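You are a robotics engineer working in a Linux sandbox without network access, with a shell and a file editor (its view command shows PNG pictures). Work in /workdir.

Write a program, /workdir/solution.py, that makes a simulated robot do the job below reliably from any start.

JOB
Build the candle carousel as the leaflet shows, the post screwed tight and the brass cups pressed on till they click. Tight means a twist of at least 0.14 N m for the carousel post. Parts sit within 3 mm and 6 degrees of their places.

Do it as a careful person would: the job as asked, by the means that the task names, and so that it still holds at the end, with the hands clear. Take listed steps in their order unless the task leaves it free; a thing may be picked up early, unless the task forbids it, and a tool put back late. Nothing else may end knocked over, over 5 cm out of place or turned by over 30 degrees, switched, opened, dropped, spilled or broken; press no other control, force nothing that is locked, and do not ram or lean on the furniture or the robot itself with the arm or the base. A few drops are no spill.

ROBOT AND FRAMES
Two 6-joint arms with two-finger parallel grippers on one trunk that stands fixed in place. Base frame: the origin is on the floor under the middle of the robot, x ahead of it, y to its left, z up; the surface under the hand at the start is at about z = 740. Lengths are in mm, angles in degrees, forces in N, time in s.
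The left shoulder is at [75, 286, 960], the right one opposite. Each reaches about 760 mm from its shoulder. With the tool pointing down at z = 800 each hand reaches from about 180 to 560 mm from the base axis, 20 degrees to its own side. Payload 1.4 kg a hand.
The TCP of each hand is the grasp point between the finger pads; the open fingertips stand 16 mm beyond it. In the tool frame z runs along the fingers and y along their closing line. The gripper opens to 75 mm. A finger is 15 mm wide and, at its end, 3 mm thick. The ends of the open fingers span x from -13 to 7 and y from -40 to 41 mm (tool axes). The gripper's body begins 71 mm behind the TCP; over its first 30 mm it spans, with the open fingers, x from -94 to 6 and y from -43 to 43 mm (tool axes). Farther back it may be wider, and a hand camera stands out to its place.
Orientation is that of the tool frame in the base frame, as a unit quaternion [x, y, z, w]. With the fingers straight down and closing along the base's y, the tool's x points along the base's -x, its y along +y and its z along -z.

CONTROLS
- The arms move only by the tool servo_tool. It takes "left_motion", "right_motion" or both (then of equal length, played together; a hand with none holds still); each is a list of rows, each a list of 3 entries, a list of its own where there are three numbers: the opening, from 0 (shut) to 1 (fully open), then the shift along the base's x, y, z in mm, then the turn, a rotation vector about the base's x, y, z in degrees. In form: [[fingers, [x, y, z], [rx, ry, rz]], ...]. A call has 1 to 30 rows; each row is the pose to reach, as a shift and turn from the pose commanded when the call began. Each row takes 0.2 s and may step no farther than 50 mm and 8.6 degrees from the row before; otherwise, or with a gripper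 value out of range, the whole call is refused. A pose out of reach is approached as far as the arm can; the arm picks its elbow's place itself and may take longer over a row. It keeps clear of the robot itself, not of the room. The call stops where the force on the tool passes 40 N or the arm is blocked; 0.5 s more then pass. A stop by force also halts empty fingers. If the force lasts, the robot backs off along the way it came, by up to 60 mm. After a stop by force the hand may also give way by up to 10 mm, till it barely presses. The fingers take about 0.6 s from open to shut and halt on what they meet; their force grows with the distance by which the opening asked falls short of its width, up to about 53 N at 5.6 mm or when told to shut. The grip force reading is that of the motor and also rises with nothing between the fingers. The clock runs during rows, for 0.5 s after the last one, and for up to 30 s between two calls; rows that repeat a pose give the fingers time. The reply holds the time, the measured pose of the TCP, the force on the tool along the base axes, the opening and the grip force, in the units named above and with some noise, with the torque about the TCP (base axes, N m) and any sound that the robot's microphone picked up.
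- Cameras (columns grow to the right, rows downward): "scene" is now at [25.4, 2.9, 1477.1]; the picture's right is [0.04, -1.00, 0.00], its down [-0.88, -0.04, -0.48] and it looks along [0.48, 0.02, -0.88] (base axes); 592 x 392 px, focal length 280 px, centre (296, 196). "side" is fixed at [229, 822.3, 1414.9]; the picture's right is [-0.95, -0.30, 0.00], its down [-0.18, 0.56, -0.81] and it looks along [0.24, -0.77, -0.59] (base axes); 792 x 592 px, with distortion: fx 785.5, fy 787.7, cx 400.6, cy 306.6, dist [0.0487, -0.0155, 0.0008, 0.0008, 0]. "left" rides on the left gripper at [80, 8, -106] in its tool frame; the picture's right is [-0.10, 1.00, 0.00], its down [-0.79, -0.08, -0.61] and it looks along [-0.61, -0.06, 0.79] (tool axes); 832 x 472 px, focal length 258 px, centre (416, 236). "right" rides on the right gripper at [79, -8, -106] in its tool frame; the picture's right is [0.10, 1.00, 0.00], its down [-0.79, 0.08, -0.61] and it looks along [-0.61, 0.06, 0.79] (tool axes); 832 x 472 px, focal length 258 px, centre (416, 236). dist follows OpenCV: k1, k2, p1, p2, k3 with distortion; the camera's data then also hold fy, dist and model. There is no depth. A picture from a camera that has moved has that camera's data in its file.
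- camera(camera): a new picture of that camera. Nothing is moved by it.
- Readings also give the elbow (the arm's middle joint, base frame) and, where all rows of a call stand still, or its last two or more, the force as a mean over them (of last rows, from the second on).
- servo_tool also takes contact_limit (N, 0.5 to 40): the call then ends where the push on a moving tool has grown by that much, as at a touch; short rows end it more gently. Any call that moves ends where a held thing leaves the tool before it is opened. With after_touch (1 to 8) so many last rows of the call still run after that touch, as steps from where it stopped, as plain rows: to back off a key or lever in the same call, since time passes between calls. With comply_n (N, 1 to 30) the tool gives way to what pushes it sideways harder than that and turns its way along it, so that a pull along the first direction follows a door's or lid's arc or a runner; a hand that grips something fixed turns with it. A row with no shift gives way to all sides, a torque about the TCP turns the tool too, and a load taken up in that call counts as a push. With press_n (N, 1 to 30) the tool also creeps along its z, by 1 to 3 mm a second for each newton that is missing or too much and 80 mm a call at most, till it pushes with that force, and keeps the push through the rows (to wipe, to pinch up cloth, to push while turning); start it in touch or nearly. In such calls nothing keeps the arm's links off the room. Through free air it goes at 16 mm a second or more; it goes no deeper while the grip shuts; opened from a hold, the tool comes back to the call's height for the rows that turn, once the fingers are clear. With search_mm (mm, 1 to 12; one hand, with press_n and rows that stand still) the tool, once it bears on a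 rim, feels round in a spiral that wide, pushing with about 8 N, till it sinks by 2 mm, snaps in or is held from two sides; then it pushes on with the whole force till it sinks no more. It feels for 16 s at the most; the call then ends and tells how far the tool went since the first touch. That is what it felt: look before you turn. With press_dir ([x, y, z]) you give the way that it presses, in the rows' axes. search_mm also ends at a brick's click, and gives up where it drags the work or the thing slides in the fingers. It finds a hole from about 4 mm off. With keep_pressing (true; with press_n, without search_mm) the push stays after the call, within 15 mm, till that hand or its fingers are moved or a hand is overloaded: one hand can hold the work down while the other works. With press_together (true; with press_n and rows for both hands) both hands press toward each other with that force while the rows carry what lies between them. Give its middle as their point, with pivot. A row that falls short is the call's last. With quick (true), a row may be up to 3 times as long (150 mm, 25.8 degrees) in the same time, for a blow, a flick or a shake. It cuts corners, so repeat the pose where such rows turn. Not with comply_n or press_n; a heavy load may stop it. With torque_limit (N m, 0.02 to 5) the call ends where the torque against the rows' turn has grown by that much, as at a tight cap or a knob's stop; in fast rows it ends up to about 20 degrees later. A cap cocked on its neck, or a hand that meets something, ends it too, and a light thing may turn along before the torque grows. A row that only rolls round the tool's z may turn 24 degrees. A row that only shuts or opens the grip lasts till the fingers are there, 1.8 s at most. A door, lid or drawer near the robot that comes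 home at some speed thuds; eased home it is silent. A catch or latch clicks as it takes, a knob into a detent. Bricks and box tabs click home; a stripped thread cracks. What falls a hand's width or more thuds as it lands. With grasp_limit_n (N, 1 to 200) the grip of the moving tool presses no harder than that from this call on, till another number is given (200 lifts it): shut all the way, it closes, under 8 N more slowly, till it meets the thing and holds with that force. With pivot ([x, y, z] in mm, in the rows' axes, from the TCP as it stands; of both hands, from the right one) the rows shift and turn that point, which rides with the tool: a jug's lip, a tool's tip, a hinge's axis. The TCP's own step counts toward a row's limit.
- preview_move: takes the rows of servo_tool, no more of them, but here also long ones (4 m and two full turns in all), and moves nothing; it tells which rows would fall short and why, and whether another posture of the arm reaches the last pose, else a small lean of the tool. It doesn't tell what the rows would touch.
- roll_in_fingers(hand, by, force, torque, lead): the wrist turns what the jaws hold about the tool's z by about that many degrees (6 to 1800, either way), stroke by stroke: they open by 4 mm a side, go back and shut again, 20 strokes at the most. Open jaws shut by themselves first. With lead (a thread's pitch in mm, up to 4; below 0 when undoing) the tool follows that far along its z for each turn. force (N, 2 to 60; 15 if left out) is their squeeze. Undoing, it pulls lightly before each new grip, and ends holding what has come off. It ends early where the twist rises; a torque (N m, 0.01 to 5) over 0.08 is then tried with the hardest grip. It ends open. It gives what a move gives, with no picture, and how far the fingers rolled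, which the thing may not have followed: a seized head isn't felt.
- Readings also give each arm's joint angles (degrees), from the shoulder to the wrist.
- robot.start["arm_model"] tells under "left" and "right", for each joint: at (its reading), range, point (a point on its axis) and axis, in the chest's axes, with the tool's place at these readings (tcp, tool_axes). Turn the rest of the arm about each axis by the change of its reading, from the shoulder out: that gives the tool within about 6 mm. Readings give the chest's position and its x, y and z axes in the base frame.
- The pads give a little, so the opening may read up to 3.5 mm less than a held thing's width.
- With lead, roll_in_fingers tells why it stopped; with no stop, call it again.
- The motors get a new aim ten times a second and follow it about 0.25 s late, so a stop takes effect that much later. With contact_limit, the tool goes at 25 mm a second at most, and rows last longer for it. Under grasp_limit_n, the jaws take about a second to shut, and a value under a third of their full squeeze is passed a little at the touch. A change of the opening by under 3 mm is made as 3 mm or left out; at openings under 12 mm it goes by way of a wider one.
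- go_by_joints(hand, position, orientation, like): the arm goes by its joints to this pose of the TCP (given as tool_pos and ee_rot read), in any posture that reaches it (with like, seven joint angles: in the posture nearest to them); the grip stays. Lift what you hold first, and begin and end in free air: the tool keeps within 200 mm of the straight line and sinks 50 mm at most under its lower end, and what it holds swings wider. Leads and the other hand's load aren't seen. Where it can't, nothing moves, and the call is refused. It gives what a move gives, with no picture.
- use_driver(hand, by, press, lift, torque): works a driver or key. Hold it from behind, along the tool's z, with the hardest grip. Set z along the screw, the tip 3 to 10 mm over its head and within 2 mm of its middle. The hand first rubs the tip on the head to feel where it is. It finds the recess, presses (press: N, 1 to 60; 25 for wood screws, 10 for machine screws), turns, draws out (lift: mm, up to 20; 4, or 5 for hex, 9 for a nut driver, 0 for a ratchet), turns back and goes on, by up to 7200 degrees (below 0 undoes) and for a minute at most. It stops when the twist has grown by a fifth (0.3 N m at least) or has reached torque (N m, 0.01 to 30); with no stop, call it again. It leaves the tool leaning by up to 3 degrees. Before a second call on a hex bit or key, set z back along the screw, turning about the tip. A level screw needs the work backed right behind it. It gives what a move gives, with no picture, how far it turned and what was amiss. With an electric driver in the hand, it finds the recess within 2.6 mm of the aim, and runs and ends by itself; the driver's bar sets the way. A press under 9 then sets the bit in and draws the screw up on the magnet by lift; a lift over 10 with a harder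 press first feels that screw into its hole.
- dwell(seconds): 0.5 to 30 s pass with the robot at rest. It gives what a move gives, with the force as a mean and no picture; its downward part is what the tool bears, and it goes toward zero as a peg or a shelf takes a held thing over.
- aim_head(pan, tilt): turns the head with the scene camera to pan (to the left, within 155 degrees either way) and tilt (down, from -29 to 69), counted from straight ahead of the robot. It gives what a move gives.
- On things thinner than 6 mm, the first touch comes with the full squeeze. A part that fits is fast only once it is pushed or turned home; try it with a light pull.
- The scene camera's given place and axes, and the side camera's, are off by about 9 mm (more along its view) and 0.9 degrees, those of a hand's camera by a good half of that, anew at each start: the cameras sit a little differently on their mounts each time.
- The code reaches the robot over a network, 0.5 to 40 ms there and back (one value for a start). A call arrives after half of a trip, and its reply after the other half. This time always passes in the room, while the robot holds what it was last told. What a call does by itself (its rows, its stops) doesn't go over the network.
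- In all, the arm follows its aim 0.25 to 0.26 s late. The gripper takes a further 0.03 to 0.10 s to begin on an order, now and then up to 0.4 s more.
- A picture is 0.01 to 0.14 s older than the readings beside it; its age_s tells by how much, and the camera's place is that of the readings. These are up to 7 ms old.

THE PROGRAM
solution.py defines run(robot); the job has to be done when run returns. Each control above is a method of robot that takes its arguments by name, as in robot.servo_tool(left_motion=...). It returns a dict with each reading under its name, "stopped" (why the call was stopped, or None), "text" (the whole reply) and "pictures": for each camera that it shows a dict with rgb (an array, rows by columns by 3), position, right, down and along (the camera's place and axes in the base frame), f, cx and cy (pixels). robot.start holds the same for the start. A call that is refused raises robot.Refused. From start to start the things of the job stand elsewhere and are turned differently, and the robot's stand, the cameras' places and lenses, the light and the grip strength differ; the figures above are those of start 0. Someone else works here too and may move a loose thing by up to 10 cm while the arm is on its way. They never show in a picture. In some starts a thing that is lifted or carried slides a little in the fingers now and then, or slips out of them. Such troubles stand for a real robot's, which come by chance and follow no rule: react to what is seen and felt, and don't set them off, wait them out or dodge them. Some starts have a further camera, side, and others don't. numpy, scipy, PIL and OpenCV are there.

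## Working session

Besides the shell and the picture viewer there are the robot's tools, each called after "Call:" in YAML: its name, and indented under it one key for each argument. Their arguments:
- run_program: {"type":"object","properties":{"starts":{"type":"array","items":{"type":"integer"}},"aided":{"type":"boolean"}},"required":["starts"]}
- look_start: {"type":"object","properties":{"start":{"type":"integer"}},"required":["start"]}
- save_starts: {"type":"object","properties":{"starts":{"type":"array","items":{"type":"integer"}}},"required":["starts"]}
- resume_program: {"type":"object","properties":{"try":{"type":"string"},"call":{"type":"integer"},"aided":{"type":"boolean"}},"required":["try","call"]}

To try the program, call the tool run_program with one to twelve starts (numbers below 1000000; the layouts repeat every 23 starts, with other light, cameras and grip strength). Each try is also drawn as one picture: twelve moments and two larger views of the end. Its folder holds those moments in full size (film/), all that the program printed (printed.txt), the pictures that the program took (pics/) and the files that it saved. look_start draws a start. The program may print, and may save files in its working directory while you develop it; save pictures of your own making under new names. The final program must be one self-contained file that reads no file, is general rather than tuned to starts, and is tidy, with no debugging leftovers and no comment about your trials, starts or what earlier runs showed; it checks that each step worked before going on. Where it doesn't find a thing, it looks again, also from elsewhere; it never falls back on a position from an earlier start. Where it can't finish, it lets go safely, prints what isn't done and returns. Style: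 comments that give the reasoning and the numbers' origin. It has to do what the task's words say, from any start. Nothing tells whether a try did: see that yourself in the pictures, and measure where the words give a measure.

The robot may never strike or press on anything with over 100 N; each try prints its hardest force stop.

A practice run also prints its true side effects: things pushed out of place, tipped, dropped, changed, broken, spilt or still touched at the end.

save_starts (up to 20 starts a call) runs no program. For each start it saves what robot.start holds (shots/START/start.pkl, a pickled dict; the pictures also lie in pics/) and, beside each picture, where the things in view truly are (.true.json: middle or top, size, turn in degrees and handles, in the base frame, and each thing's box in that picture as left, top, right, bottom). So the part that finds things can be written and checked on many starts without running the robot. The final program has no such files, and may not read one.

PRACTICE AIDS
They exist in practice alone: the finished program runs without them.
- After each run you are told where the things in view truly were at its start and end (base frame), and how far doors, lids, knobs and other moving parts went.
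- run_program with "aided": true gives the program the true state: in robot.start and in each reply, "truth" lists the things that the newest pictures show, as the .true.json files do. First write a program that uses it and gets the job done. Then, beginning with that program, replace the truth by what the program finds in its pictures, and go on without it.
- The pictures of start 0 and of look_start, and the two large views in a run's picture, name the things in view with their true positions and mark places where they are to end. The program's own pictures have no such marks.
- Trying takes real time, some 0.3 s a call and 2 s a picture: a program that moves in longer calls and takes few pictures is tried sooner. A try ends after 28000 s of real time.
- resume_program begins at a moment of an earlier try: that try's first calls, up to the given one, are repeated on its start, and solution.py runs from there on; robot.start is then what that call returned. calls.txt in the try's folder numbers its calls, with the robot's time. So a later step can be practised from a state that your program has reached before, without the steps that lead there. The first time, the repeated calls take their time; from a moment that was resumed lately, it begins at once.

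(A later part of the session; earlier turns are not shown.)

```bash
cd /workdir && cat src/h_plan.py
```

```text
# ---------------------------------------------------------------------------------------------
# Planning: which hand takes which part how, and where it is set down on the way if need be
# ---------------------------------------------------------------------------------------------

PAD = np.array([0.5, 0, 11.5])  # the middle of the pads' ends, 4.5 mm short of the tips
PUSH = {"cup": 28}  # N; the cups snap on at 13 to 28 N, all other parts slide in with less than 5
SPINS = np.array([turn(a * Z) for a in range(0, 360, 12)])


class Grasp:
    """`pose` is the tool in the part's frame, `width` what lies between the pads.

    `awkward` is what it costs to put the part into its seat this way. A `loose` grasp only
    serves to bring it nearer, and the part may turn in it. One that comes at a `skew` to the
    part's faces turns it by `squaring` (in the tool frame) as the fingers shut.
    """

    def __init__(self, at, orientation, pitch, width, slack, cost, awkward=0.0, loose=False,
                 skew=0.0):
        square, self.pose = (shift(at) @ orientation @ tool_pose(np.zeros(3), yaw, pitch)
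                             @ shift(-PAD) for yaw in (skew - wrap(skew, 90), skew))
        self.squaring = inv(square) @ self.pose
        self.width, self.opening, self.cost, self.loose = width, width + 2 * slack, cost, loose
        # Beyond a pitch of 20 the camera sees a seat too flatly to tell how far away it is, and
        # below -10 the part hides it.
        beyond = max(pitch - 20, -10 - pitch, 0)
        self.awkward = awkward + beyond / 5 + (beyond / 12) ** 2


def round_grasps(height, width, steepest=45, awkward=0.0):
    """Across the axis. Pitches beyond `steepest` only serve to turn a fallen part over."""
    pitches = [-45, -30, -15, 0, 10, 20, 30, 38, 45, 55, 63, 75, 90, 105, 125, 135, 150, 170, 195,
               215, -55, -38]
    return [Grasp(height * Z, np.eye(4), pitch, width, 7,
                  min(abs(pitch - 15) / 40, 1) + (abs(pitch) > steepest), awkward)
            for pitch in pitches]


def rolled_grasps(height, width, rolls):
    """For a round part that stands very far or very near: the higher up it is held and the more
    the hand is rolled, the farther the hand can lean before it meets the table."""
    return [Grasp(height * Z, turn(roll * X), pitch, width, 7, 3 + abs(roll) / 24, np.inf, True)
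            for roll in rolls for pitch in (45, 50, -30)]


def lying_grasps(height, width, skews):
    """For a fallen part that lies far away or hemmed in: from above, askew to its axis."""
    return [Grasp(height * Z, turn(end * Y), pitch, width, 6 + abs(wrap(skew, 90)) / 6,
                  7 + abs(wrap(skew, 90)) / 16, np.inf, True, skew)
            for end in (-90, 90) for pitch in (-25, 0, 22, 42) for skew in skews]


def vane_grasps():
    """Grasps from the sides of the vane's length, each facing either way at several pitches.

    The first ones hold the bar by its sides with the camera over the tenon, and only they put
    it in. A far vane is only reached by a leaning hand, which has to take it as it can.
    """
    square = [(0, 0, (11, 0, 8.5), 10), (0, 180, (16, 0, 8.5), 10)] + [
        (side, yaw, at, width) for side, at, width in
        ((90, (20, -2, 6), 12), (180, (21, 0, 3.5), 10), (270, (20, 2, 6), 12)) for yaw in (0, 180)]
    grasps = [Grasp(at, turn(side * X) @ turn(yaw * Z), pitch, width, 5,
                    (side > 90) + abs(pitch - 10) / 50, np.inf if side else yaw / 20)
              for side, yaw, at, width in square for pitch in (-35, -20, 0, 15, 26, 38)]
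    loose = [(side, yaw, 0, (22, 0, 8), 11, (-20, 0, 15, 26))  # upright in the rack
             for side in (-13, 13) for yaw in (0, 180)]
    loose += [(side, yaw, skew, at, width, (-20, 0, 15, 26, 38, 44))  # as it lies, in three ways
              for sides, at, width in (((61, 71, 83, 95, 105), (22, -2, 6), 12),
                                       ((10, 22, 33, 58), (24, -1, 8), 13),
                                       ((170, 192, 212), (24, 0, 4), 11))
              for side in sides for yaw in (0, 180) for skew in (-32, -16, 0, 16, 32)]
    loose += [(81, yaw, 0, (0, -5, z), 9, (15, 26, 32, 38))  # on its side, by the tenon's ends
              for yaw, z in ((90, -8.8), (-90, -12))]
    loose += [(side, yaw, 0, (0, 0, -8.8), 9, (0,))  # the same upside down, to roll it over
              for side in (143, 149, 155, 161, 190) for yaw in (90, -90)]
    return grasps + [Grasp(at, turn(side * X) @ turn(yaw * Z), pitch, width, 5 + abs(skew) / 4,
                           3 + abs(pitch - 10) / 50 + abs(skew) / 16 + abs(wrap(side, 90)) / 20
                           + (yaw % 180 > 0),
                           np.inf, True, skew)
                     for side, yaw, skew, at, width, pitches in loose for pitch in pitches]


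# Trees are held by their widest tier, and by the top one to stand a fallen one up; the post by its
# neck. A candle is best held low: with a longer lever it turns in the fingers when its foot rubs
# on the cup.
GRASPS = {"post": round_grasps(90, 19.5) + lying_grasps(60, 17.5, (-30, 0, 30)),
          "tree": round_grasps(16.5, 28.5) + rolled_grasps(30, 23.4, (-12, 0, 12))
          + [Grasp(40.5 * Z, np.eye(4), pitch, 16, 8, 2, np.inf) for pitch in (-58, -54, 63, 67)]
          + lying_grasps(16, 28.5, (-25, 0, 25)) + lying_grasps(31, 23.4, (-25, 0, 25)),
          "cup": round_grasps(10, 24) + rolled_grasps(17, 24, (-24, -12, 12, 24))
          + lying_grasps(12, 24, (-90, -68, -22, 0, 22, 68, 90)),
          "candle": round_grasps(27, 14, 60) + round_grasps(45, 14, 60, 2.5)
          + lying_grasps(33, 14, (-44, -22, 0, 22, 44)),
          "hub": round_grasps(18, 56) + rolled_grasps(20, 56, (-12, 12))
          + lying_grasps(18, 56, (0,)),
          "vane": vane_grasps()}


def way_out(tools):
    """The steepest way up on which open fingers stay beside what they have let go."""
    closing = tools[..., :3, 1]
    return unit(Z - closing * closing[..., 2:])


def lifted(tools, distance):
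    tools = tools.copy()
    tools[..., :3, 3] += distance * way_out(tools)
    return tools


def stance_costs(arm, tools, grasp, room, push=0):
    """How cramped each tool pose is, by the joints' stops and by things nearby; inf if too much."""
    cost = np.full(len(tools), np.inf)
    postures, slack = arm.solve(tools)
    above, slack_above = arm.solve(lifted(tools, 35))
    slack = np.minimum(slack, slack_above + 2)
    k = np.flatnonzero(slack > 3)
    if len(k):
        # Fingertips have to come close to what is under them, but to nothing beside them. The
        # lower one of a rolled hand may brush the table as it opens, and so may a loose grasp.
        free = room.clearance(arm, np.array([postures[k], above[k]]), grasp.opening,
                              tips_rise=11).min(0)
        under = room.around(tools[k], finger_balls(grasp.opening),
                            5 * np.abs(tools[k, 2:3, 1]) + 5 * grasp.loose)
        cramped = 4 * ramp(free, 16, 3) ** 2 + 5 * ramp(free, 7, 3) + 5 * (under < 0.8)
        strained = 1.5 * ramp(slack[k], 14, 3) ** 2 + np.abs(postures[k, 5]) / 400
        if push:  # pushing takes an aim far beyond the hand, which must not be in the robot
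            aims = postures[k] + arm.spring(-push * Z, tools[k, None, :3, 3], postures[k])
            balls = hand_balls(grasp.width)
            spare = (from_platform(ride(forward(arm.side, aims), balls)) - balls[:, 3]).min(-1)
            strained += 12 * ramp(spare, 5, -15)
            strained += 3 * ramp(postures[k, 2], 56, 36)  # a stretched arm jams parts in seats
        cost[k] = np.where((free > 3) & (under > -2.2), cramped + strained, np.inf)
    return cost


def stances(ways, kind, poses, room, push=0):
    """For each pose of a part and each way (arm, grasp): the best stance's cost and tool pose."""
    spins = SPINS if kind.round else SPINS[:1]
    poses, costs, best = np.reshape(poses, (-1, 1, 4, 4)) @ spins, [], []
    for arm, grasp in ways:
        tools = poses @ grasp.pose
        cost = np.full(tools.shape[:2], np.inf)
        # The closing line's slope: a rolling part is taken squarely, a loose grasp nearly so.
        slope = 0.45 if grasp.loose else 0.12 if kind.round else 1
        downward = (tools[..., 2, 2] < -0.2) & (np.abs(tools[..., 2, 1]) < slope)
        if downward.any():
            cost[downward] = stance_costs(arm, tools[downward], grasp, room, push)
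        costs.append(cost.min(1) + grasp.cost / 2)
        best.append(tools[np.arange(len(poses)), cost.argmin(1)])
    return np.stack(costs, axis=1), np.stack(best, axis=1)


def resting_places(part, room, bare):
    """Poses on free spots of the table in which the part can be let go.

    Returns them, the risk of each, and for each the index of the pose in which it comes to rest.
    """
    kind = part.kind
    spots = box(range(220, 600, 20), range(-400, 401, 20), [TABLE + 20])
    cells = tuple(np.int32((spots[:, :2] - CORNER) / CELL).T)
    free = np.minimum(room.from_things(spots, 99), CELL * ndimage.distance_transform_edt(bare)[cells])
    # Roomy spots that both arms reach are best; they are taken well apart.
    merit = np.where(free > 28, np.minimum(free, 80) - norm(spots[:, :2] - [340, 0]) / 10, -np.inf)
    places = [apply(part.pose, kind.shape.middle)[:2]]
    while len(places) < (14 if kind.round else 24) and np.isfinite(merit.max()):
        places.append(spots[merit.argmax(), :2])
        merit[norm(spots[:, :2] - places[-1]) < 45] = -np.inf
    # Each entry: which way is up, at what height, the risk, and the entry that it settles into.
    if kind.round:
        releases = [(Z, 0, 0, 0)]
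        if tilt(part.pose) > 20:
            releases += [(kind.rests[1][0], 0, 1, 1), (leaning(kind.rocks), 0, 0.5, 0)]
        if tilt(part.pose) > 135:
            releases.append((leaning(90 + kind.rocks), 0, 1.5, 1))
    else:
        releases = [(BLADE_FLAT, 0, 0, 0), (TIPS_FLAT, 0, 0.3, 0), (ON_SIDE, 0, 0, 2)]
        if part.pose[2, 2] > 0.95:
            releases.append((NEARLY_UPRIGHT, 0, 2, 0))
        elif part.pose[2, 1] > 0.1:
            releases += [(TIPS_ON_SIDE, 0, 1, 2), (UPSIDE_DOWN, 0, 0, 4)]
    poses, risks, settles, firsts = [], [], [], []
    for up, height, risk, into in releases:
        firsts.append(len(poses))
        own = [kind.resting(up, yaw, place, height) for place in places
               for yaw in ([0] if up is Z else range(0, 360, 20))]
        poses, risks = poses + own, risks + [risk] * len(own)
        alike = len(own) // len(places) if releases[into][0] is Z else 1
        settles += [firsts[into] + k // alike for k in range(len(own))]
    poses, settles = np.array(poses), np.array(settles)
    points = ride(poses, kind.shape.core)
    free = np.minimum(room.from_things(points, 30), norm(points[..., :2] - room.base[:2]) - 100)
    free = free.min(1) - 3
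    cells = np.clip(np.int32((points[..., :2] - CORNER) / CELL), 0, np.subtract(GRID, 1))
    good = (free > 8) & bare[cells[..., 0], cells[..., 1]].all(1)
    good &= good[settles]
    return poses[good], (risks + ramp(free, 20, 8))[good], (np.cumsum(good) - 1)[settles[good]]


def worth_trying(ways, part, room, loose_too):
    """Indices of ways to plan with: of the many loose grasps only the easiest few."""
    firm = [k for k, (_, grasp) in enumerate(ways) if not grasp.loose]
    if not loose_too:
        return firm
    ease = stances(ways, part.kind, [part.pose], room)[0][0] + part.failures
    return firm + [k for k in ease.argsort() if ways[k][1].loose and np.isfinite(ease[k])][:40]


class Leg:
    """One carry: an arm takes the part with `grasp` at tool pose `take` and lets go at `put`."""

    EFFORT = 2.0  # a further carry is worth this much in stance costs

    def __init__(self, bench, part, seats, via_table=False, direct=True):
        """The first carry of the cheapest chain from the part's pose to any of the seats; without
        seats, a carry to some other place."""
        kind, held, ways = part.kind, part in bench.held(), bench.ways(part.kind.name)
        room, later = bench.room(part), bench.room(part, rotor=not kind.round)
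        tried = [part.choice] * held + worth_trying(ways, part, room, via_table and not held)
        ways, failures = [ways[k] for k in tried], part.failures[tried]
        places, risks, settles = [], 0, []
        if via_table:
            places, risks, settles = resting_places(part, later, bench.bare)
        poses = [part.pose, *(seat.pose for seat in seats), *places]
        first_place = 1 + len(seats)

        def everywhere(ways, failures):
            costs, tools = map(np.concatenate, zip(
                stances(ways, kind, poses[:1], room),
                stances(ways, kind, poses[1:first_place], room, PUSH.get(kind.name, 5)),
                stances(ways, kind, places, later)))
            costs[:first_place] += failures
            costs[1:first_place] += [grasp.awkward for _, grasp in ways]
            return costs, tools

        costs, tools = everywhere(ways, failures)
        if bench.built("vane"):  # the rotor may turn, so reaching under it is a risk
            costs[0] += 6 * np.isinf(stances(ways, kind, poses[:1], later)[0][0])
        to_go = np.r_[np.inf, np.zeros(len(seats)), np.full(len(places), np.inf)]
        for _ in range(3 * via_table):
            onward = costs[first_place:] + (costs + to_go[:, None]).min(0) + self.EFFORT
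            to_go[first_place:] = onward.min(1)[settles] + risks
        to_go[1:first_place] = 0 if direct else np.inf
        if via_table and not seats:
            to_go[1:] = risks + 20 * (norm(places[:, :2, 3] - part.pose[:2, 3]) < 80)
        best = 0 if held else (costs[0] + (costs + to_go[:, None]).min(0)).argmin()
        self.part, self.choice, (self.arm, self.grasp) = part, tried[best], ways[best]
        costs, tools = costs[:, best], tools[:, best]
        if held:
            # It goes on as it now lies in the fingers; any place is better than none.
            actual = copy.copy(self.grasp)
            actual.pose, actual.loose = inv(part.held), kind.round and actual.loose
            new_costs, new_tools = (v[:, 0] for v in everywhere([(self.arm, actual)], failures[0]))
            tools = np.where(np.isfinite(new_costs)[:, None, None], new_tools, tools)
            costs = np.r_[0, np.minimum(new_costs, costs + 60)[1:]]
            to_go[first_place:] = np.minimum(to_go[first_place:], 50)
            # After a failure chance has a say, so that the same goal isn't tried for ever.
            to_go += failures[0] * np.random.default_rng(int(failures[0])).random(len(to_go))
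        goal = (costs + to_go).argmin()
        self.cost = costs[0] + costs[goal] + to_go[goal] + self.EFFORT
        self.take, self.put, self.goal = tools[0], tools[goal], poses[goal]
        self.held = part.held if held else inv(self.grasp.pose)
        self.seat = seats[goal - 1] if 0 < goal < first_place else None
        self.rest = places[settles[goal - first_place]] if goal >= first_place else self.goal


def raised(arm, posture, height, slant=(0, 0)):
    """Postures that take the TCP up to a height: in a line as far as the arm reaches, then on
    by turning the shoulder."""
    pose = arm.tool(posture)
    steps = [shift([*np.multiply(slant, min(dz, 90 / max(norm(slant), 0.9))), dz]) @ pose
             for dz in np.arange(0, max(height - pose[2, 3], 0) + 10, 10)]
    postures, slack = arm.solve(np.array(steps))
    postures = np.vstack([posture, postures[1:][np.minimum.accumulate(slack[1:]) > 2]])
    while arm.tool(postures[-1])[2, 3] < height - 5 and postures[-1, 1] > -40:
        postures = np.vstack([postures, np.minimum(postures[-1] + [0, -2, 0, 2, 0, 0], HIGHEST - 2)])
    return postures


def best_slant(arm, posture, room, load):
    """How far to go aside for each mm up, so that the hand comes out from among things."""
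    def tightest(slant):
        free = room.clearance(arm, raised(arm, posture, 980, slant), arm.opening, load)
        return (free - np.minimum(free[0] + np.arange(len(free)) - 2.5, 12)).min()

    if tightest((0, 0)) > 0:
        return 0, 0
    return max((polar(aside, angle) for aside in (0, 0.2, 0.45, 0.9, 1.8)
                for angle in range(0, 360, 30)),
               key=lambda slant: min(tightest(slant), 1) - norm(slant))


def route(arm, goal, room, load=None, over=95):
    """A way through the joints to a posture: up, across and down, no higher than it has to be.

    Far moves keep `over` mm above the table: 95 clears any loose part, wherever it has been put.
    """
    start = arm.posture
    hang = 16 if load is None else max(16, arm.pose[2, 3] - apply(arm.pose, load)[:, 2].min())
    far = norm(gap(arm.tool(goal), arm.pose)[:3]) > 40 or np.abs(goal - start).max() > 15
    lowest = TABLE + over + hang if far else 0
    heights = [lowest, *range(int(max(lowest, 850)) + 25, 1100, 25)]
    detours = [np.zeros(6)] + [np.array([swerve, -20 * pull, 25 * pull, -5 * pull, 0, 0])
                               for pull in (1, 0, 2) for swerve in (0, -20, 20) if pull or swerve]
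    ends = room.clearance(arm, np.array([start, goal]), arm.opening, load).min()
    out, back = (best_slant(arm, posture, room, load) for posture in (start, goal))
    best = (-np.inf, None)
    for detour, height in itertools.product(detours, heights):
        up, down = raised(arm, start, height, out), raised(arm, goal, height, back)[::-1]
        via = np.clip((up[-1] + down[0]) / 2 + detour, LOWEST + 2, HIGHEST - 2)
        across = densify(np.array([up[-1], via, down[0]]), 1.0)
        path = densify(np.vstack([up, across, down]), 1.0)
        if arm.tool(across)[:, 2, 3].min() < lowest - 15:
            continue
        free = room.clearance(arm, path, arm.opening, load).min()
        if free > min(ends - 2.5, 15) and room.clearance(
                arm, across, arm.opening, load).min() > (15 if far else ends - 2.5):
            return path
        best = max(best, (free, path), key=lambda option: option[0])
    if best[0] < min(ends - 3, 5):
        raise Trouble(f"no clear way for the {arm.name} arm")
    return best[1]
```

```bash
cd /workdir && cat src/i_bench.py
```

```text
# ---------------------------------------------------------------------------------------------
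# Looking over the table and moving about it
# ---------------------------------------------------------------------------------------------

# TCP, yaw and pitch from which the left camera sees its half of the table and the middle, each
# place from several sides. The right arm mirrors them.
TABLE_VIEWS = [((260, 380, 965), 0, -8), ((260, 170, 965), 0, -8), ((290, 20, 945), -70, 0),
               ((470, 100, 940), -25, 10), ((500, 330, 940), 0, 10), ((430, 400, 940), -80, 0),
               ((380, 100, 940), 55, 0)]
PARKED = ((230, 430, 980), 25, 5)


def view_posture(arm, view):
    position, yaw, pitch = view
    pose = tool_pose(np.multiply(position, [1, arm.side, 1]), yaw * arm.side, pitch)
    return bent(inverse(arm.side, pose)[0])


def views_of(arm, point, count, height=935):
    """Postures, as unlike each other as can be, in which the camera sees a point well."""
    poses = []
    for yaw, pitch, roll, across, up in itertools.product(
            range(-120, 121, 20), (0, 15, 30), (-25, 0, 25), (-0.6, 0, 0.6), (0.25, 0.5)):
        pose = tool_pose([0, 0, height], yaw, pitch, roll)
        eye = pose @ arm.mount
        ray = unit(eye[:3, :3] @ [across, -up, 1])
        pose[:2, 3] = point[:2] - (eye[:3, 3] + ray * (TABLE + 20 - eye[2, 3]) / ray[2])[:2]
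        if ray[2] < -0.6 and 270 < pose[0, 3] < 560 and pose[1, 3] * arm.side > -150:
            poses.append(pose)
    postures, slack = inverse(arm.side, np.reshape(poses, (-1, 4, 4)))
    postures, weight = postures[slack > 8], np.array([1, 1, 1, 1, 1, 0.4])
    if len(postures) <= count:
        return list(postures)
    chosen = [np.abs((postures - postures.mean(0)) * weight).sum(1).argmax()]
    while len(chosen) < count:
        chosen.append(norm((postures[:, None] - postures[chosen]) * weight).min(1).argmax())
    return sorted(postures[chosen], key=lambda posture: -posture[5])


def cover(shot, shape, poses):
    """For each pose, how well a shape covers its colour in a picture, from -1 to 1."""
    def share(points):
        uv = shot.project(ride(poses, points))
        seen = sample(shot.hidden, uv) == 0
        return (shot.colour(shape.colour, uv) * seen).sum(1) / (seen.sum(1) + 1)

    return share(shape.core) - share(shape.halo)


def best_overlap(shot, shape, poses):
    return poses[cover(shot, shape, poses).argmax()]


def hang(arm, part):
    """How far the fingers, or the part in them, reach below the TCP."""
    lowest = apply(arm.pose @ part.held, part.shape.corners)[:, 2].min() if part else np.inf
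    return max(16, arm.pose[2, 3] - lowest)


ROTOR = ("hub", "vane")


class Bench:
    """The two arms, and what is known of the table."""

    def __init__(self, robot):
        self.arms = [Arm(robot, name) for name in ("left", "right")]
        self.base = shift([0, 0, TABLE])
        self.clutter, self.bare = np.zeros((0, 3)), None
        self.parts = []
        self.fallen = set()  # the kinds of which a part may have fallen
        self.busy = list(self.arms)  # those that are not parked

    def built(self, name=None):
        return [p for p in self.parts if p.seat and name in (None, p.kind.name)]

    def loose(self, name):
        return [p for p in self.parts if not p.seat and p.kind.name == name]

    def held(self):
        return [arm.load for arm in self.arms if arm.load]

    def free_seats(self, name):
        bearer, homes = FITS[name][:2]
        taken = [(part.seat.bearer, part.seat.number) for part in self.built(name)]
        return [Seat(self, name, b, k) for b in (self.built(bearer) if bearer else [None])
                for k in range(len(homes)) if (b, k) not in taken]

    def ways(self, name):
        return list(itertools.product(self.arms, GRASPS[name]))

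    def room(self, *without, rotor=False):
        without += tuple(self.held())
        return Room(self.clutter, self.base, [p for p in self.parts if p not in without], rotor)

    def on(self, bearer):
        return bearer.pose if bearer else self.base

    def set_base(self, pose):
        self.base = pose
        for part in sorted(self.built(), key=lambda part: list(KINDS).index(part.kind.name)):
            part.pose = self.on(part.seat.bearer) @ part.home

    def park(self, arm):
        if arm in self.busy:
            self.go(arm, view_posture(arm, PARKED), over=170)
            self.busy.remove(arm)
            arm.rest(always=True)

    def go(self, arm, posture, over=95):
        load = arm.load and apply(arm.load.held, arm.load.shape.skin[:150])
        stopped = arm.follow(route(arm, posture, self.room(), load, over))
        if stopped:
            raise Trouble(f"the {arm.name} arm was stopped on its way: {stopped}")
        arm.rest(always=norm(gap(arm.aim, arm.reading)[:2]) > 20)

    def travel(self, arm, posture, over=95):
        """Only one arm at a time is over the table, so they never meet."""
        for other in self.arms:
            if other is not arm:
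                self.park(other)
        if arm not in self.busy:
            self.busy.append(arm)
        self.go(arm, posture, over)

    def pictures(self, arm, postures):
        shots = []
        for posture in postures:
            lowest = TABLE + (229 if self.built("hub") else 170) + hang(arm, arm.load)
            # Up here the wrist trails its aim by some degrees, and the aim has to be in reach.
            self.travel(arm, np.minimum(raised(arm, posture, lowest)[-1], HIGHEST - 6), over=170)
            shots.append(arm.look())
            if arm.load:
                shots[-1].hidden[shots[-1].mask(arm.load.shape, arm.pose @ arm.load.held, 12) > 0] = 1
        return shots

    def overview(self, arm, round_):
        """One hand's pictures of the table, each round from somewhat different places."""
        aside = np.array([*polar(min(15 * round_, 45), 137 * round_), 0])
        return self.pictures(arm, [view_posture(arm, (position + aside, yaw, pitch))
                                   for position, yaw, pitch in TABLE_VIEWS])

    def first_look(self, round_):
        """Calibrates both arms and surveys the table."""
        shots = []
        for arm in self.arms:
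            arm.errors, arm.mounts = Arm.TYPICAL, []
            own = self.overview(arm, round_)
            find_mount(arm, own)
            shots += [arm.place(shot) for shot in own]
            shots += self.pictures(arm, views_of(arm, spot_base(shots)[:3, 3], 5 + round_ % 3))
        self.base = calibrate(self.arms, shots)
        self.survey(shots, round_)

    def overviews(self, round_):
        return [shot for arm in sorted(self.arms, key=lambda arm: arm not in self.busy)
                for shot in self.overview(arm, round_)]

    def look_again(self, round_):
        shots = self.overviews(round_)
        self.find_base(shots)
        self.survey(shots, round_)

    def survey(self, shots, round_):
        """Takes stock; if a part is missing, once more with pictures from elsewhere added."""
        self.take_stock(shots)
        if len(self.parts) < sum(kind.count for kind in KINDS.values()):
            self.take_stock(shots + self.overviews(round_ + 4))

    def group(self, bearer=None):
        """The base, or a part on it, with all that it bears; the rotor turns by itself.

        Of a vane only the bar counts, since the play of its slot moves the blade by millimetres.
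        """
        others = [(VANE.sunk(13, 27) if part.shape is VANE else part.showing,
                   inv(self.on(bearer)) @ part.pose) for part in self.built()
                  if (part.seat.bearer is bearer if bearer else part.kind.name not in ROTOR)]
        if bearer:
            return Group(SLOTTED_HUB if bearer.shape is HUB else bearer.shape, others)
        taken = [cup.seat.number for cup in self.built("cup")]
        return Group(BASE, others + [(PIN, shift([*pin, 20])) for k, pin in enumerate(PINS)
                                     if k not in taken])

    def find_base(self, shots):
        """Finds the base with all that is built on it, wherever it has been put."""
        spot = spot_base(shots)
        middle = spot[:3, 3] + 20 * Z
        shots = sorted((s for s in shots if s.sees(s.project([middle]))[0]),
                       key=lambda s: norm(s.eye[:3, 3] - middle))[:5]
        group = self.group()
        spot = Fit(shots, RIM, spot, [20, 20, 0.5, 0.1, 0.1, 0.1], (16, 11, 7, 5, 3)).pose
        turns = np.arange(-180, 180, 2)
        poses = np.array([spot @ turn((heading(self.base[:, 0]) + a) * Z) for a in turns])
        # Of turns that look alike, the least is taken.
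        merit = sum(cover(shot, shape, poses @ at) for shot in shots for shape, at in group.others)
        fit = Fit(shots, group, poses[(merit - np.abs(turns) / 180 * len(shots) / 2).argmax()],
                  [5, 5, 0.5, 0.1, 0.1, 4])
        # The pictures disagree by a pixel or two, and in some the rotor hides most of the base.
        if all(Fit([shot], group, fit.pose, [3, 3, 3, 1, 1, 1], (4, 3, 2)).share < 0.4
               for shot in shots):
            raise Trouble("the base is not in sight")
        self.set_base(fit.pose)
        for hub in self.built("hub"):
            group = self.group(hub)
            poses = np.array([hub.pose @ turn(a * Z) for a in turns])
            merit = sum(cover(shot, shape, poses @ at) for shot in shots for shape, at in group.others)
            start = poses[(merit - np.abs(turns) / 180 * len(shots) / 2).argmax()]
            start = start if group.others else best_turn(shots, SLOTTED_HUB, start, 60)
            pose = Fit(shots, group, start, [1, 1, 1, 1, 1, 4]).pose
            hub.home = inv(hub.seat.bearer.pose) @ pose
            self.set_base(self.base)

    def take_stock(self, shots):
        """Finds all loose parts and everything that is in the way."""
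        self.find_parts(Survey(shots))
        self.clutter, self.bare = map_clutter(shots, [(BASE, self.base)] + [
            (p.shape, p.pose) for p in self.parts if p not in self.held()])

    def find_parts(self, survey):
        for part in self.built():
            # Empty seats score under -0.3; a part in the rotor's shade may score as low as -0.1.
            bearer, least = part.seat.bearer, 0 if part.kind.name in ROTOR else -0.45
            if (bearer and not bearer.seat or survey.presence(part.shape, part.pose) < least
                    or survey.askew(part.shape, part.pose) is not part.pose):
                print(f"a {part.kind.name} has left its seat")
                part.seat = None
                self.fallen.add(part.kind.name)
        old, self.parts = self.parts, self.built() + self.held()
        for name, kind in KINDS.items():
            missing = kind.count - sum(part.kind is kind for part in self.parts)
            found = survey.find(kind, self.base, [part.pose for part in self.built(name)],
                                [seat.pose for seat in self.free_seats(name)],
                                name in self.fallen) if missing else []
            for pose in found[:missing]:
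                self.parts.append(Part(kind, pose))
                for other in old:
                    if other.kind is kind and overlap(kind, pose, other.pose):
                        self.parts[-1].failures = other.failures
```

```bash
cd /workdir && cat src/j_handle.py
```

```text
# ---------------------------------------------------------------------------------------------
# Taking and putting
# ---------------------------------------------------------------------------------------------

def spun_like(kind, pose, other):
    """A round part's pose, turned about its own axis to match another."""
    return pose @ turn(heading((inv(pose) @ other)[:, 0]) * Z) if kind.round else pose


def rack_follows(part, low, high):
    """Whether the wood round a lifted part has kept its place in the picture, not on the table."""
    def wood(shot, view):
        seen = shot.hidden + shot.mask(part.shape, shot.tool @ part.held, 4) == 0
        layers = np.dstack([np.maximum(shot.colour("brown"), shot.colour("beech")), seen])
        return view.flat(layers, TABLE + 20, part.pose[:2, 3] - 60, (120, 120), 1)

    maps = np.array([wood(low, low), wood(high, low), wood(high, high)])
    follows, stays = (np.abs(maps[1:] - maps[0])[..., 0] * maps[..., 1].min(0)).sum((1, 2))
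    return follows < 0.7 * stays


class Hands(Bench):
    def hover(self, arm, tool, wanted):
        """The posture that far out from a tool pose, or as far as the arm has reach and room."""
        tools = np.array([lifted(tool, d) for d in np.arange(0, wanted + 1, 5.0)])
        postures, slack = arm.solve(tools)
        free = self.room().behind_fingers(arm, postures, arm.opening)
        good = (slack > 1) & (free > min(free[0], 8) - 3)
        return postures[max(np.argmin(np.r_[good, False]) - 1, 0)]

    def in_front(self, shot, part):
        """Where other parts hide a part in a picture."""
        def depths(other):
            return apply(inv(shot.eye) @ other.pose, other.shape.corners)[:, 2]

        return sum((shot.mask(other.shape, other.pose, 3) for other in self.parts
                    if depths(other).max() > 20 and depths(other).mean() < depths(part).mean() - 15),
                   np.zeros_like(shot.hidden))

    def sight(self, shot, part, wide):
        """Updates a loose part's pose from a close picture; a `wide` search also finds it if it
        has been nudged or has tipped over."""
        kind, covered = part.kind, [self.in_front(shot, part)]

        def fit_from(start, spread, reaches):
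            lean = 0.3 if kind.round and abs(start[2, 2]) > 0.98 else 4
            return Fit([shot], part.showing, start, [spread, spread, 1.5, lean, lean, spread + 1],
                       reaches, covered=covered)

        fit = fit_from(part.pose, 3, (6, 4, 3, 2))
        if fit.count < 25:
            return  # it is hidden from here, so what was seen before has to do
        if fit.share < (0.9 if wide else 0.6):
            about = apply(part.pose, part.shape.middle)
            tipped = [kind.resting(up, heading(part.pose[:, 0]), about[:2])
                      for up, _ in kind.rests[:min(kind.usual, 2)]
                      if wide and angle_between(up, part.pose[2, :3]) > 20]
            nudges = np.array([twist([x, y, 0, 0, 0, yaw], about) for x in range(-15, 16, 3)
                               for y in range(-15, 16, 3) for yaw in range(-16, 17, 4)])
            for pose, margin in zip([part.pose, *tipped], (0, 0.1, 0.1)):
                other = fit_from(best_overlap(shot, part.shape, nudges @ pose), 6, (8, 5, 3, 2, 2))
                fit = other if other.share > fit.share + margin else fit
        if fit.share < 0.45:
            self.fallen |= {kind.name} if kind.round else set()
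            raise Trouble(f"a {kind.name} is not where it was")
        part.pose = right_way_round(kind, [shot], fit.pose)

    def take(self, leg):
        """Picks a part up; returns False if it lies so differently that a new plan is needed."""
        arm, part, grasp = leg.arm, leg.part, leg.grasp
        before, tool = part.pose, inv(part.pose) @ leg.take

        def as_planned(wide):
            self.sight(arm.look(), part, wide)
            part.pose = spun_like(part.kind, part.pose, before)
            change = norm(gap(part.pose @ tool, leg.take).reshape(2, 3))
            return (change < (15 if wide else 25)).all() and arm.solve(part.pose @ tool)[1] > -2

        def check_free(goal, within):
            if norm(gap(goal, arm.pose)[:3]) > within:
                raise Trouble(f"something keeps the fingers from a {part.kind.name}")

        arm.opening = grasp.opening
        self.travel(arm, bent(self.hover(arm, leg.take, 75)))
        if not as_planned(True):
            return False
        arm.follow([self.hover(arm, part.pose @ tool, 60)])
        arm.move(lifted(part.pose @ tool, 14), contact_limit=20)
        if not as_planned(False):
            self.back_out(arm)
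            return False
        # The hand lines up at the height that it has: after a move up, friction would bend
        # the last stretch down.
        goal = part.pose @ tool
        before_it = lifted(goal, np.clip((arm.pose - goal)[2, 3] / way_out(goal)[2], 9, 16))
        arm.settle(before_it, (1.5, 1.5, 4))
        check_free(before_it, 9)
        if not arm.lean(gap(goal, arm.pose)[:3], rows=5, contact_limit=20):
            arm.settle(goal, (1.2, 1.2, 1.5))
        check_free(goal, 6)
        # A firm grip would cant a vane's tenon in the rack and wedge it there.
        firmly, racked = 15 if grasp.loose else 30, part.shape is VANE and part.in_rack
        arm.grip(0, 4 if racked else firmly)
        if abs(arm.width - grasp.width) > 4 + 2 * grasp.loose or arm.width < 1:
            raise Trouble(f"the fingers closed to {arm.width:.1f} mm on a {part.kind.name}")
        # The pads centre the part and square it; only what lies along them stays as it was.
        offset = gap(inv(arm.pose) @ part.pose, inv(tool), apply(tool, PAD))
        part.held = twist(offset * [1, 0, 1, 0, 1, 0], PAD) @ grasp.squaring @ inv(tool)
        part.gripped = part.hung = part.held
        arm.load, arm.load_width, part.choice = part, arm.width, leg.choice
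        self.lift(leg)
        if racked:
            arm.grip(0, firmly)
        return True

    def lift(self, leg):
        """A part may wedge in its rack and take it along; then both are put back."""
        arm, start, lead = leg.arm, leg.arm.pose, leg.arm.lead
        if not leg.part.in_rack:
            arm.move(shift(30 * Z) @ start)
            return
        shots = []
        for step in (22, 16):
            arm.move(shift(step * Z) @ arm.pose)
            shots.append(arm.look())
        if rack_follows(leg.part, *shots):
            arm.follow(arm.solve(straight(arm.pose, start))[0] + lead, 0.15)
            self.let_go(leg)
            raise Trouble(f"the rack came along with a {leg.part.kind.name}")

    def feel_held(self, shot, part, sunk=-1, loose=False):
        """Updates how the part lies in the fingers, in which it may have slid.

        One picture hardly tells how far away it is. So each fit starts anew from how it was
        gripped, and errors along the line of sight don't add up. Once its foot is out of sight,
        the fit starts from how it hung before that.
        """
        prior, shape = shot.tool @ (part.hung if sunk > 0 else part.gripped), part.shape.sunk(sunk)
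        fit = Fit([shot], shape, prior, [0.8, 0.5, 0.8, 0.7, 2, 0.7], (5, 3, 2, 2),
                  shot.tool @ part.held, shot.tool)
        if fit.share < 0.85:
            slips = [twist([x, 0, z, 0, pitch, 0], PAD) for x in range(-6, 7, 2)
                     for z in range(-4, 11, 2) for pitch in range(-24, 25, 4)]
            if loose:
                slips += [turn([roll, pitch, yaw], PAD) for roll in range(-30, 31, 6)
                          for pitch in range(-24, 25, 4) for yaw in range(-16, 17, 4)]
            slid = best_overlap(shot, shape, shot.tool @ np.array(slips) @ part.held)
            spread = [3, 2, 4, 12, 8, 8] if loose else [3, 0.5, 4, 1, 6, 1]
            other = max((Fit([shot], shape, prior, spread, start=start, axes=shot.tool)
                         for start in (slid, fit.pose)), key=lambda fit: fit.share)
            # A freer fit always does somewhat better; a true slide mends most of what is amiss.
            if other.share > fit.share + 0.07 + 0.4 * (1 - fit.share):
                fit, part.gripped = other, inv(shot.tool) @ other.pose
        part.held = inv(shot.tool) @ fit.pose
        if sunk <= 0:
            part.hung = part.held

    def find_seat(self, shot, bearer, wide):
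        """Updates the base and the part that bears a seat."""
        load = shot.arm.load
        held = (shot.mask(load.shape, shot.tool @ load.held, 1) if load
                else np.zeros(shot.hidden.shape, np.uint8))
        rotor = sum(shot.mask(p.shape, p.pose, 2) for p in self.built("hub") + self.built("vane"))
        fit = Fit([shot], self.group(), self.base, [2, 2, 2, 0.3, 0.3, 1], (4, 3, 2),
                  covered=[held + rotor])
        if wide or fit.share < 0.62:
            fit = max(fit, Fit([shot], self.group(), self.base, [5, 5, 3, 0.5, 0.5, 3],
                               (16, 11, 7, 4, 3, 2), covered=[held + rotor]),
                      key=lambda fit: fit.share)
        if fit.count > 40:  # a hand that leans over the rotor doesn't have the base in view
            if fit.share < 0.4:
                raise Trouble("the base is not where it was")
            self.set_base(fit.pose)
        if bearer:
            # The hub spins on its spindle, and rocks on it by about 3 degrees.
            spins = bearer.shape is HUB
            spread = [2, 2, 1.5, 2, 2, 5] if spins else [0.7, 0.7, 0.5, 0.5, 0.5, 0.1]
            prior = spun_like(bearer.kind, bearer.seat.pose, bearer.pose)
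            fits = [Fit([shot], self.group(bearer), start, spread, (5, 3, 2), covered=[held])
                    for start in [prior] + spins * [best_turn([shot], SLOTTED_HUB, prior, 60)]]
            fit = max(fits, key=lambda fit: fit.share)
            if fit.share < 0.35 and fit.count > 20:  # the hub may hide all of the post
                raise Trouble(f"the {bearer.kind.name} is not where it was")
            bearer.home = inv(self.on(bearer.seat.bearer)) @ fit.pose
            self.set_base(self.base)

    def target(self, leg, height):
        """The tool pose in which the held part is that far above its goal."""
        part = leg.part
        goal = leg.seat.pose if leg.seat else leg.goal
        return shift(height * Z) @ spun_like(part.kind, goal, leg.put @ part.held) @ inv(part.held)

    def miss(self, leg):
        """How far the foot of the held part is from its home."""
        foot = leg.part.shape.corners[:, 2].min() * Z
        return gap(leg.arm.pose @ leg.part.held, leg.seat.pose, foot)[:3]

    def observe(self, leg, wide=False):
        """A new picture of part and seat; returns how far the part is from its home."""
        shot = leg.arm.look()
        sunk = leg.seat.hides - (shot.tool @ leg.part.held - leg.seat.pose)[2, 3]
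        self.feel_held(shot, leg.part, sunk + 1 if sunk > 2 and leg.seat.hides > 0 else -1)
        self.find_seat(shot, leg.seat.bearer, wide)
        return self.miss(leg)

    def let_go(self, leg):
        arm = leg.arm
        arm.grip(min(leg.grasp.width + 10, 75))
        self.back_out(arm)

    def back_out(self, arm, distance=40):
        start = arm.pose
        arm.move(arm.tool(self.hover(arm, start, distance)), 0.3)
        if norm(gap(arm.pose, start)[:3]) > 15:
            arm.rest()

    def set_down(self, leg):
        arm, part = leg.arm, leg.part
        self.travel(arm, self.hover(arm, self.target(leg, 0), 35))
        self.feel_held(arm.look(), part)
        arm.move(self.target(leg, 10))
        lead = arm.lead
        arm.lean(gap(self.target(leg, -7), arm.pose)[2] * Z, rows=6)
        arm.relax(lead)
        part.pose = shift((arm.pose @ part.held - leg.goal)[:3, 3] * [1, 1, 0]) @ leg.rest
        self.let_go(leg)

    def slide_in(self, leg, miss, aside):
        """Lowers the part onto its seat and nudges it till it is in; returns whether it is.

        Friction makes a move miss by about a mm, which is more than the chamfers forgive. So
        the part may land on the rim, and is then slid towards the hole, barely pushing. The hub
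        would spin away under a sliding vane, so that is lifted and put down anew instead.
        """
        arm, seat = leg.arm, leg.seat
        lag = gap(arm.aim, arm.reading)[:3]
        free_lag = lag[2]
        way, down = np.r_[aside - miss[:2], 0], (miss[2] - seat.depth + 2.5) * Z
        arm.lean(way - down / 3, way - down)
        pushed_at = np.inf
        for step in range(8):
            miss = self.miss(leg)
            if step % 3 == 2 or miss[2] < seat.inside or seat.spins:
                miss = self.observe(leg)
            if miss[2] < seat.inside:
                return True
            askew = gap(arm.pose @ leg.part.held, seat.pose)[3:]
            if seat.spins and (abs(askew[2]) > 6 or norm(askew[:2]) > 8):
                return False  # a vane turns the hub, or turns in the fingers, as it meets the rim
            deepest_lag = free_lag - (13 if miss[2] > seat.depth + 4 else 7)
            if miss[2] > seat.depth + 1:  # still in the air, held up by the joints' friction
                lag[2] = np.clip(gap(arm.aim, arm.reading)[2], deepest_lag, lag[2])
            push = gap(arm.aim, arm.reading)[:3] - lag
            way = np.r_[aside - miss[:2] + polar(0.8 * (step > 2), 137 * step), 0]
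            if miss[2] < min(seat.depth - 3.2, pushed_at - 0.7):
                pushed_at = miss[2]
                arm.lean(-5 * Z - push * [0.5, 0.5, 1])
                continue
            pushed_at = np.inf
            if miss[2] > seat.depth + 1 and lag[2] > deepest_lag and norm(way) < 1.5:
                arm.lean(0.6 * way - 3 * Z)
            elif seat.spins:
                arm.lean(12 * Z + 0.6 * way, 0.6 * way - np.clip(2.5 + push[2], -2, 3) * Z)
            else:
                # It takes a lead of 1.5 mm to break the friction of the joints and the rim.
                ahead = max(push @ unit(way), 0) * (step > 0) + norm(way) / 2 + 1.5
                arm.lean(min(ahead, 8) * unit(way) - 2 * Z - push)
        return self.miss(leg)[2] < seat.inside and self.observe(leg)[2] < seat.inside

    def approach(self, leg):
        """Brings the held part over its seat; returns whether it still lies in the fingers as
        planned. If it has slid up, the fingertips might land on the base before it is home."""
        arm, part = leg.arm, leg.part
        self.travel(arm, bent(self.hover(arm, self.target(leg, 0), leg.seat.depth + 35)))
        self.observe(leg, True)
        slid = gap(part.held, leg.held, apply(inv(leg.held), PAD))
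        return norm(slid[:3]) < 3 and norm(slid[3:]) < 10

    def line_up(self, leg):
        """Holds the part just over its seat; returns how far it is from its home."""
        height = leg.seat.depth + 8
        leg.arm.move(self.target(leg, height), 0.3)
        miss = self.observe(leg)
        if norm(miss[:2]) > 4:
            leg.arm.lean(0.8 * (height * Z - miss))
            miss = self.observe(leg)
        return miss

    def insert(self, leg):
        """Brings the held part home and stops pushing; False if the seat has got out of reach.

        What the pictures leave open lies along the line of sight. If the part comes to rest on
        the rim, the height that it seems to have there tells by how much they are off.
        """
        arm, seat = leg.arm, leg.seat
        farther = seat.bias
        for spread in np.copysign(1.3, seat.bias) * np.array([0, 0, 1, -1, 2, -2]):
            if arm.solve(self.target(leg, 0))[1] < -3:
                return False
            miss = self.line_up(leg)
            lead, snaps = arm.lead, arm.snaps
            sight = (seat.pose - arm.pose @ arm.mount)[:3, 3]
            sight /= norm(sight[:2])
            aside = (farther + spread) * sight[:2]
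            home = self.slide_in(leg, miss, aside) and self.press(leg, lead, snaps)
            above = self.miss(leg)[2] - seat.depth
            arm.relax(lead)
            # A cup may snap on as late as this, and lifting it then would lift the base.
            if home or leg.part.shape is CUP and arm.snaps > snaps:
                return True
            if 0.7 < above < 3.5:
                farther = max(above / sight[2], -3)
            arm.lean((seat.depth + 20 - self.miss(leg)[2]) * Z, rows=5)
            self.observe(leg, True)
        raise Trouble(f"a {leg.part.kind.name} does not go into its seat")

    def press(self, leg, lead, snaps):
        """Pushes a part home; a cup straight down, harder and harder till it snaps."""
        arm = leg.arm
        if leg.part.kind.name != "cup":
            for _ in range(3):
                left = self.miss(leg)[2]
                if left < 2 or arm.lean(-min(left + 1, 6) * Z):
                    break
            return self.miss(leg)[2] < 3.5
        arm.grip(0)
        floating, foot = arm.posture + lead, (arm.pose @ leg.part.held)[:3, 3]
        for newtons in range(12, 45, 4):
            stopped = arm.follow([floating + arm.spring(-newtons * Z, foot, arm.posture)], 0.3)
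            if stopped == "out of reach" and arm.snaps == snaps:
                stopped = arm.lean(-6 * Z)
            if stopped or arm.snaps > snaps:
                break
        return arm.snaps > snaps
```

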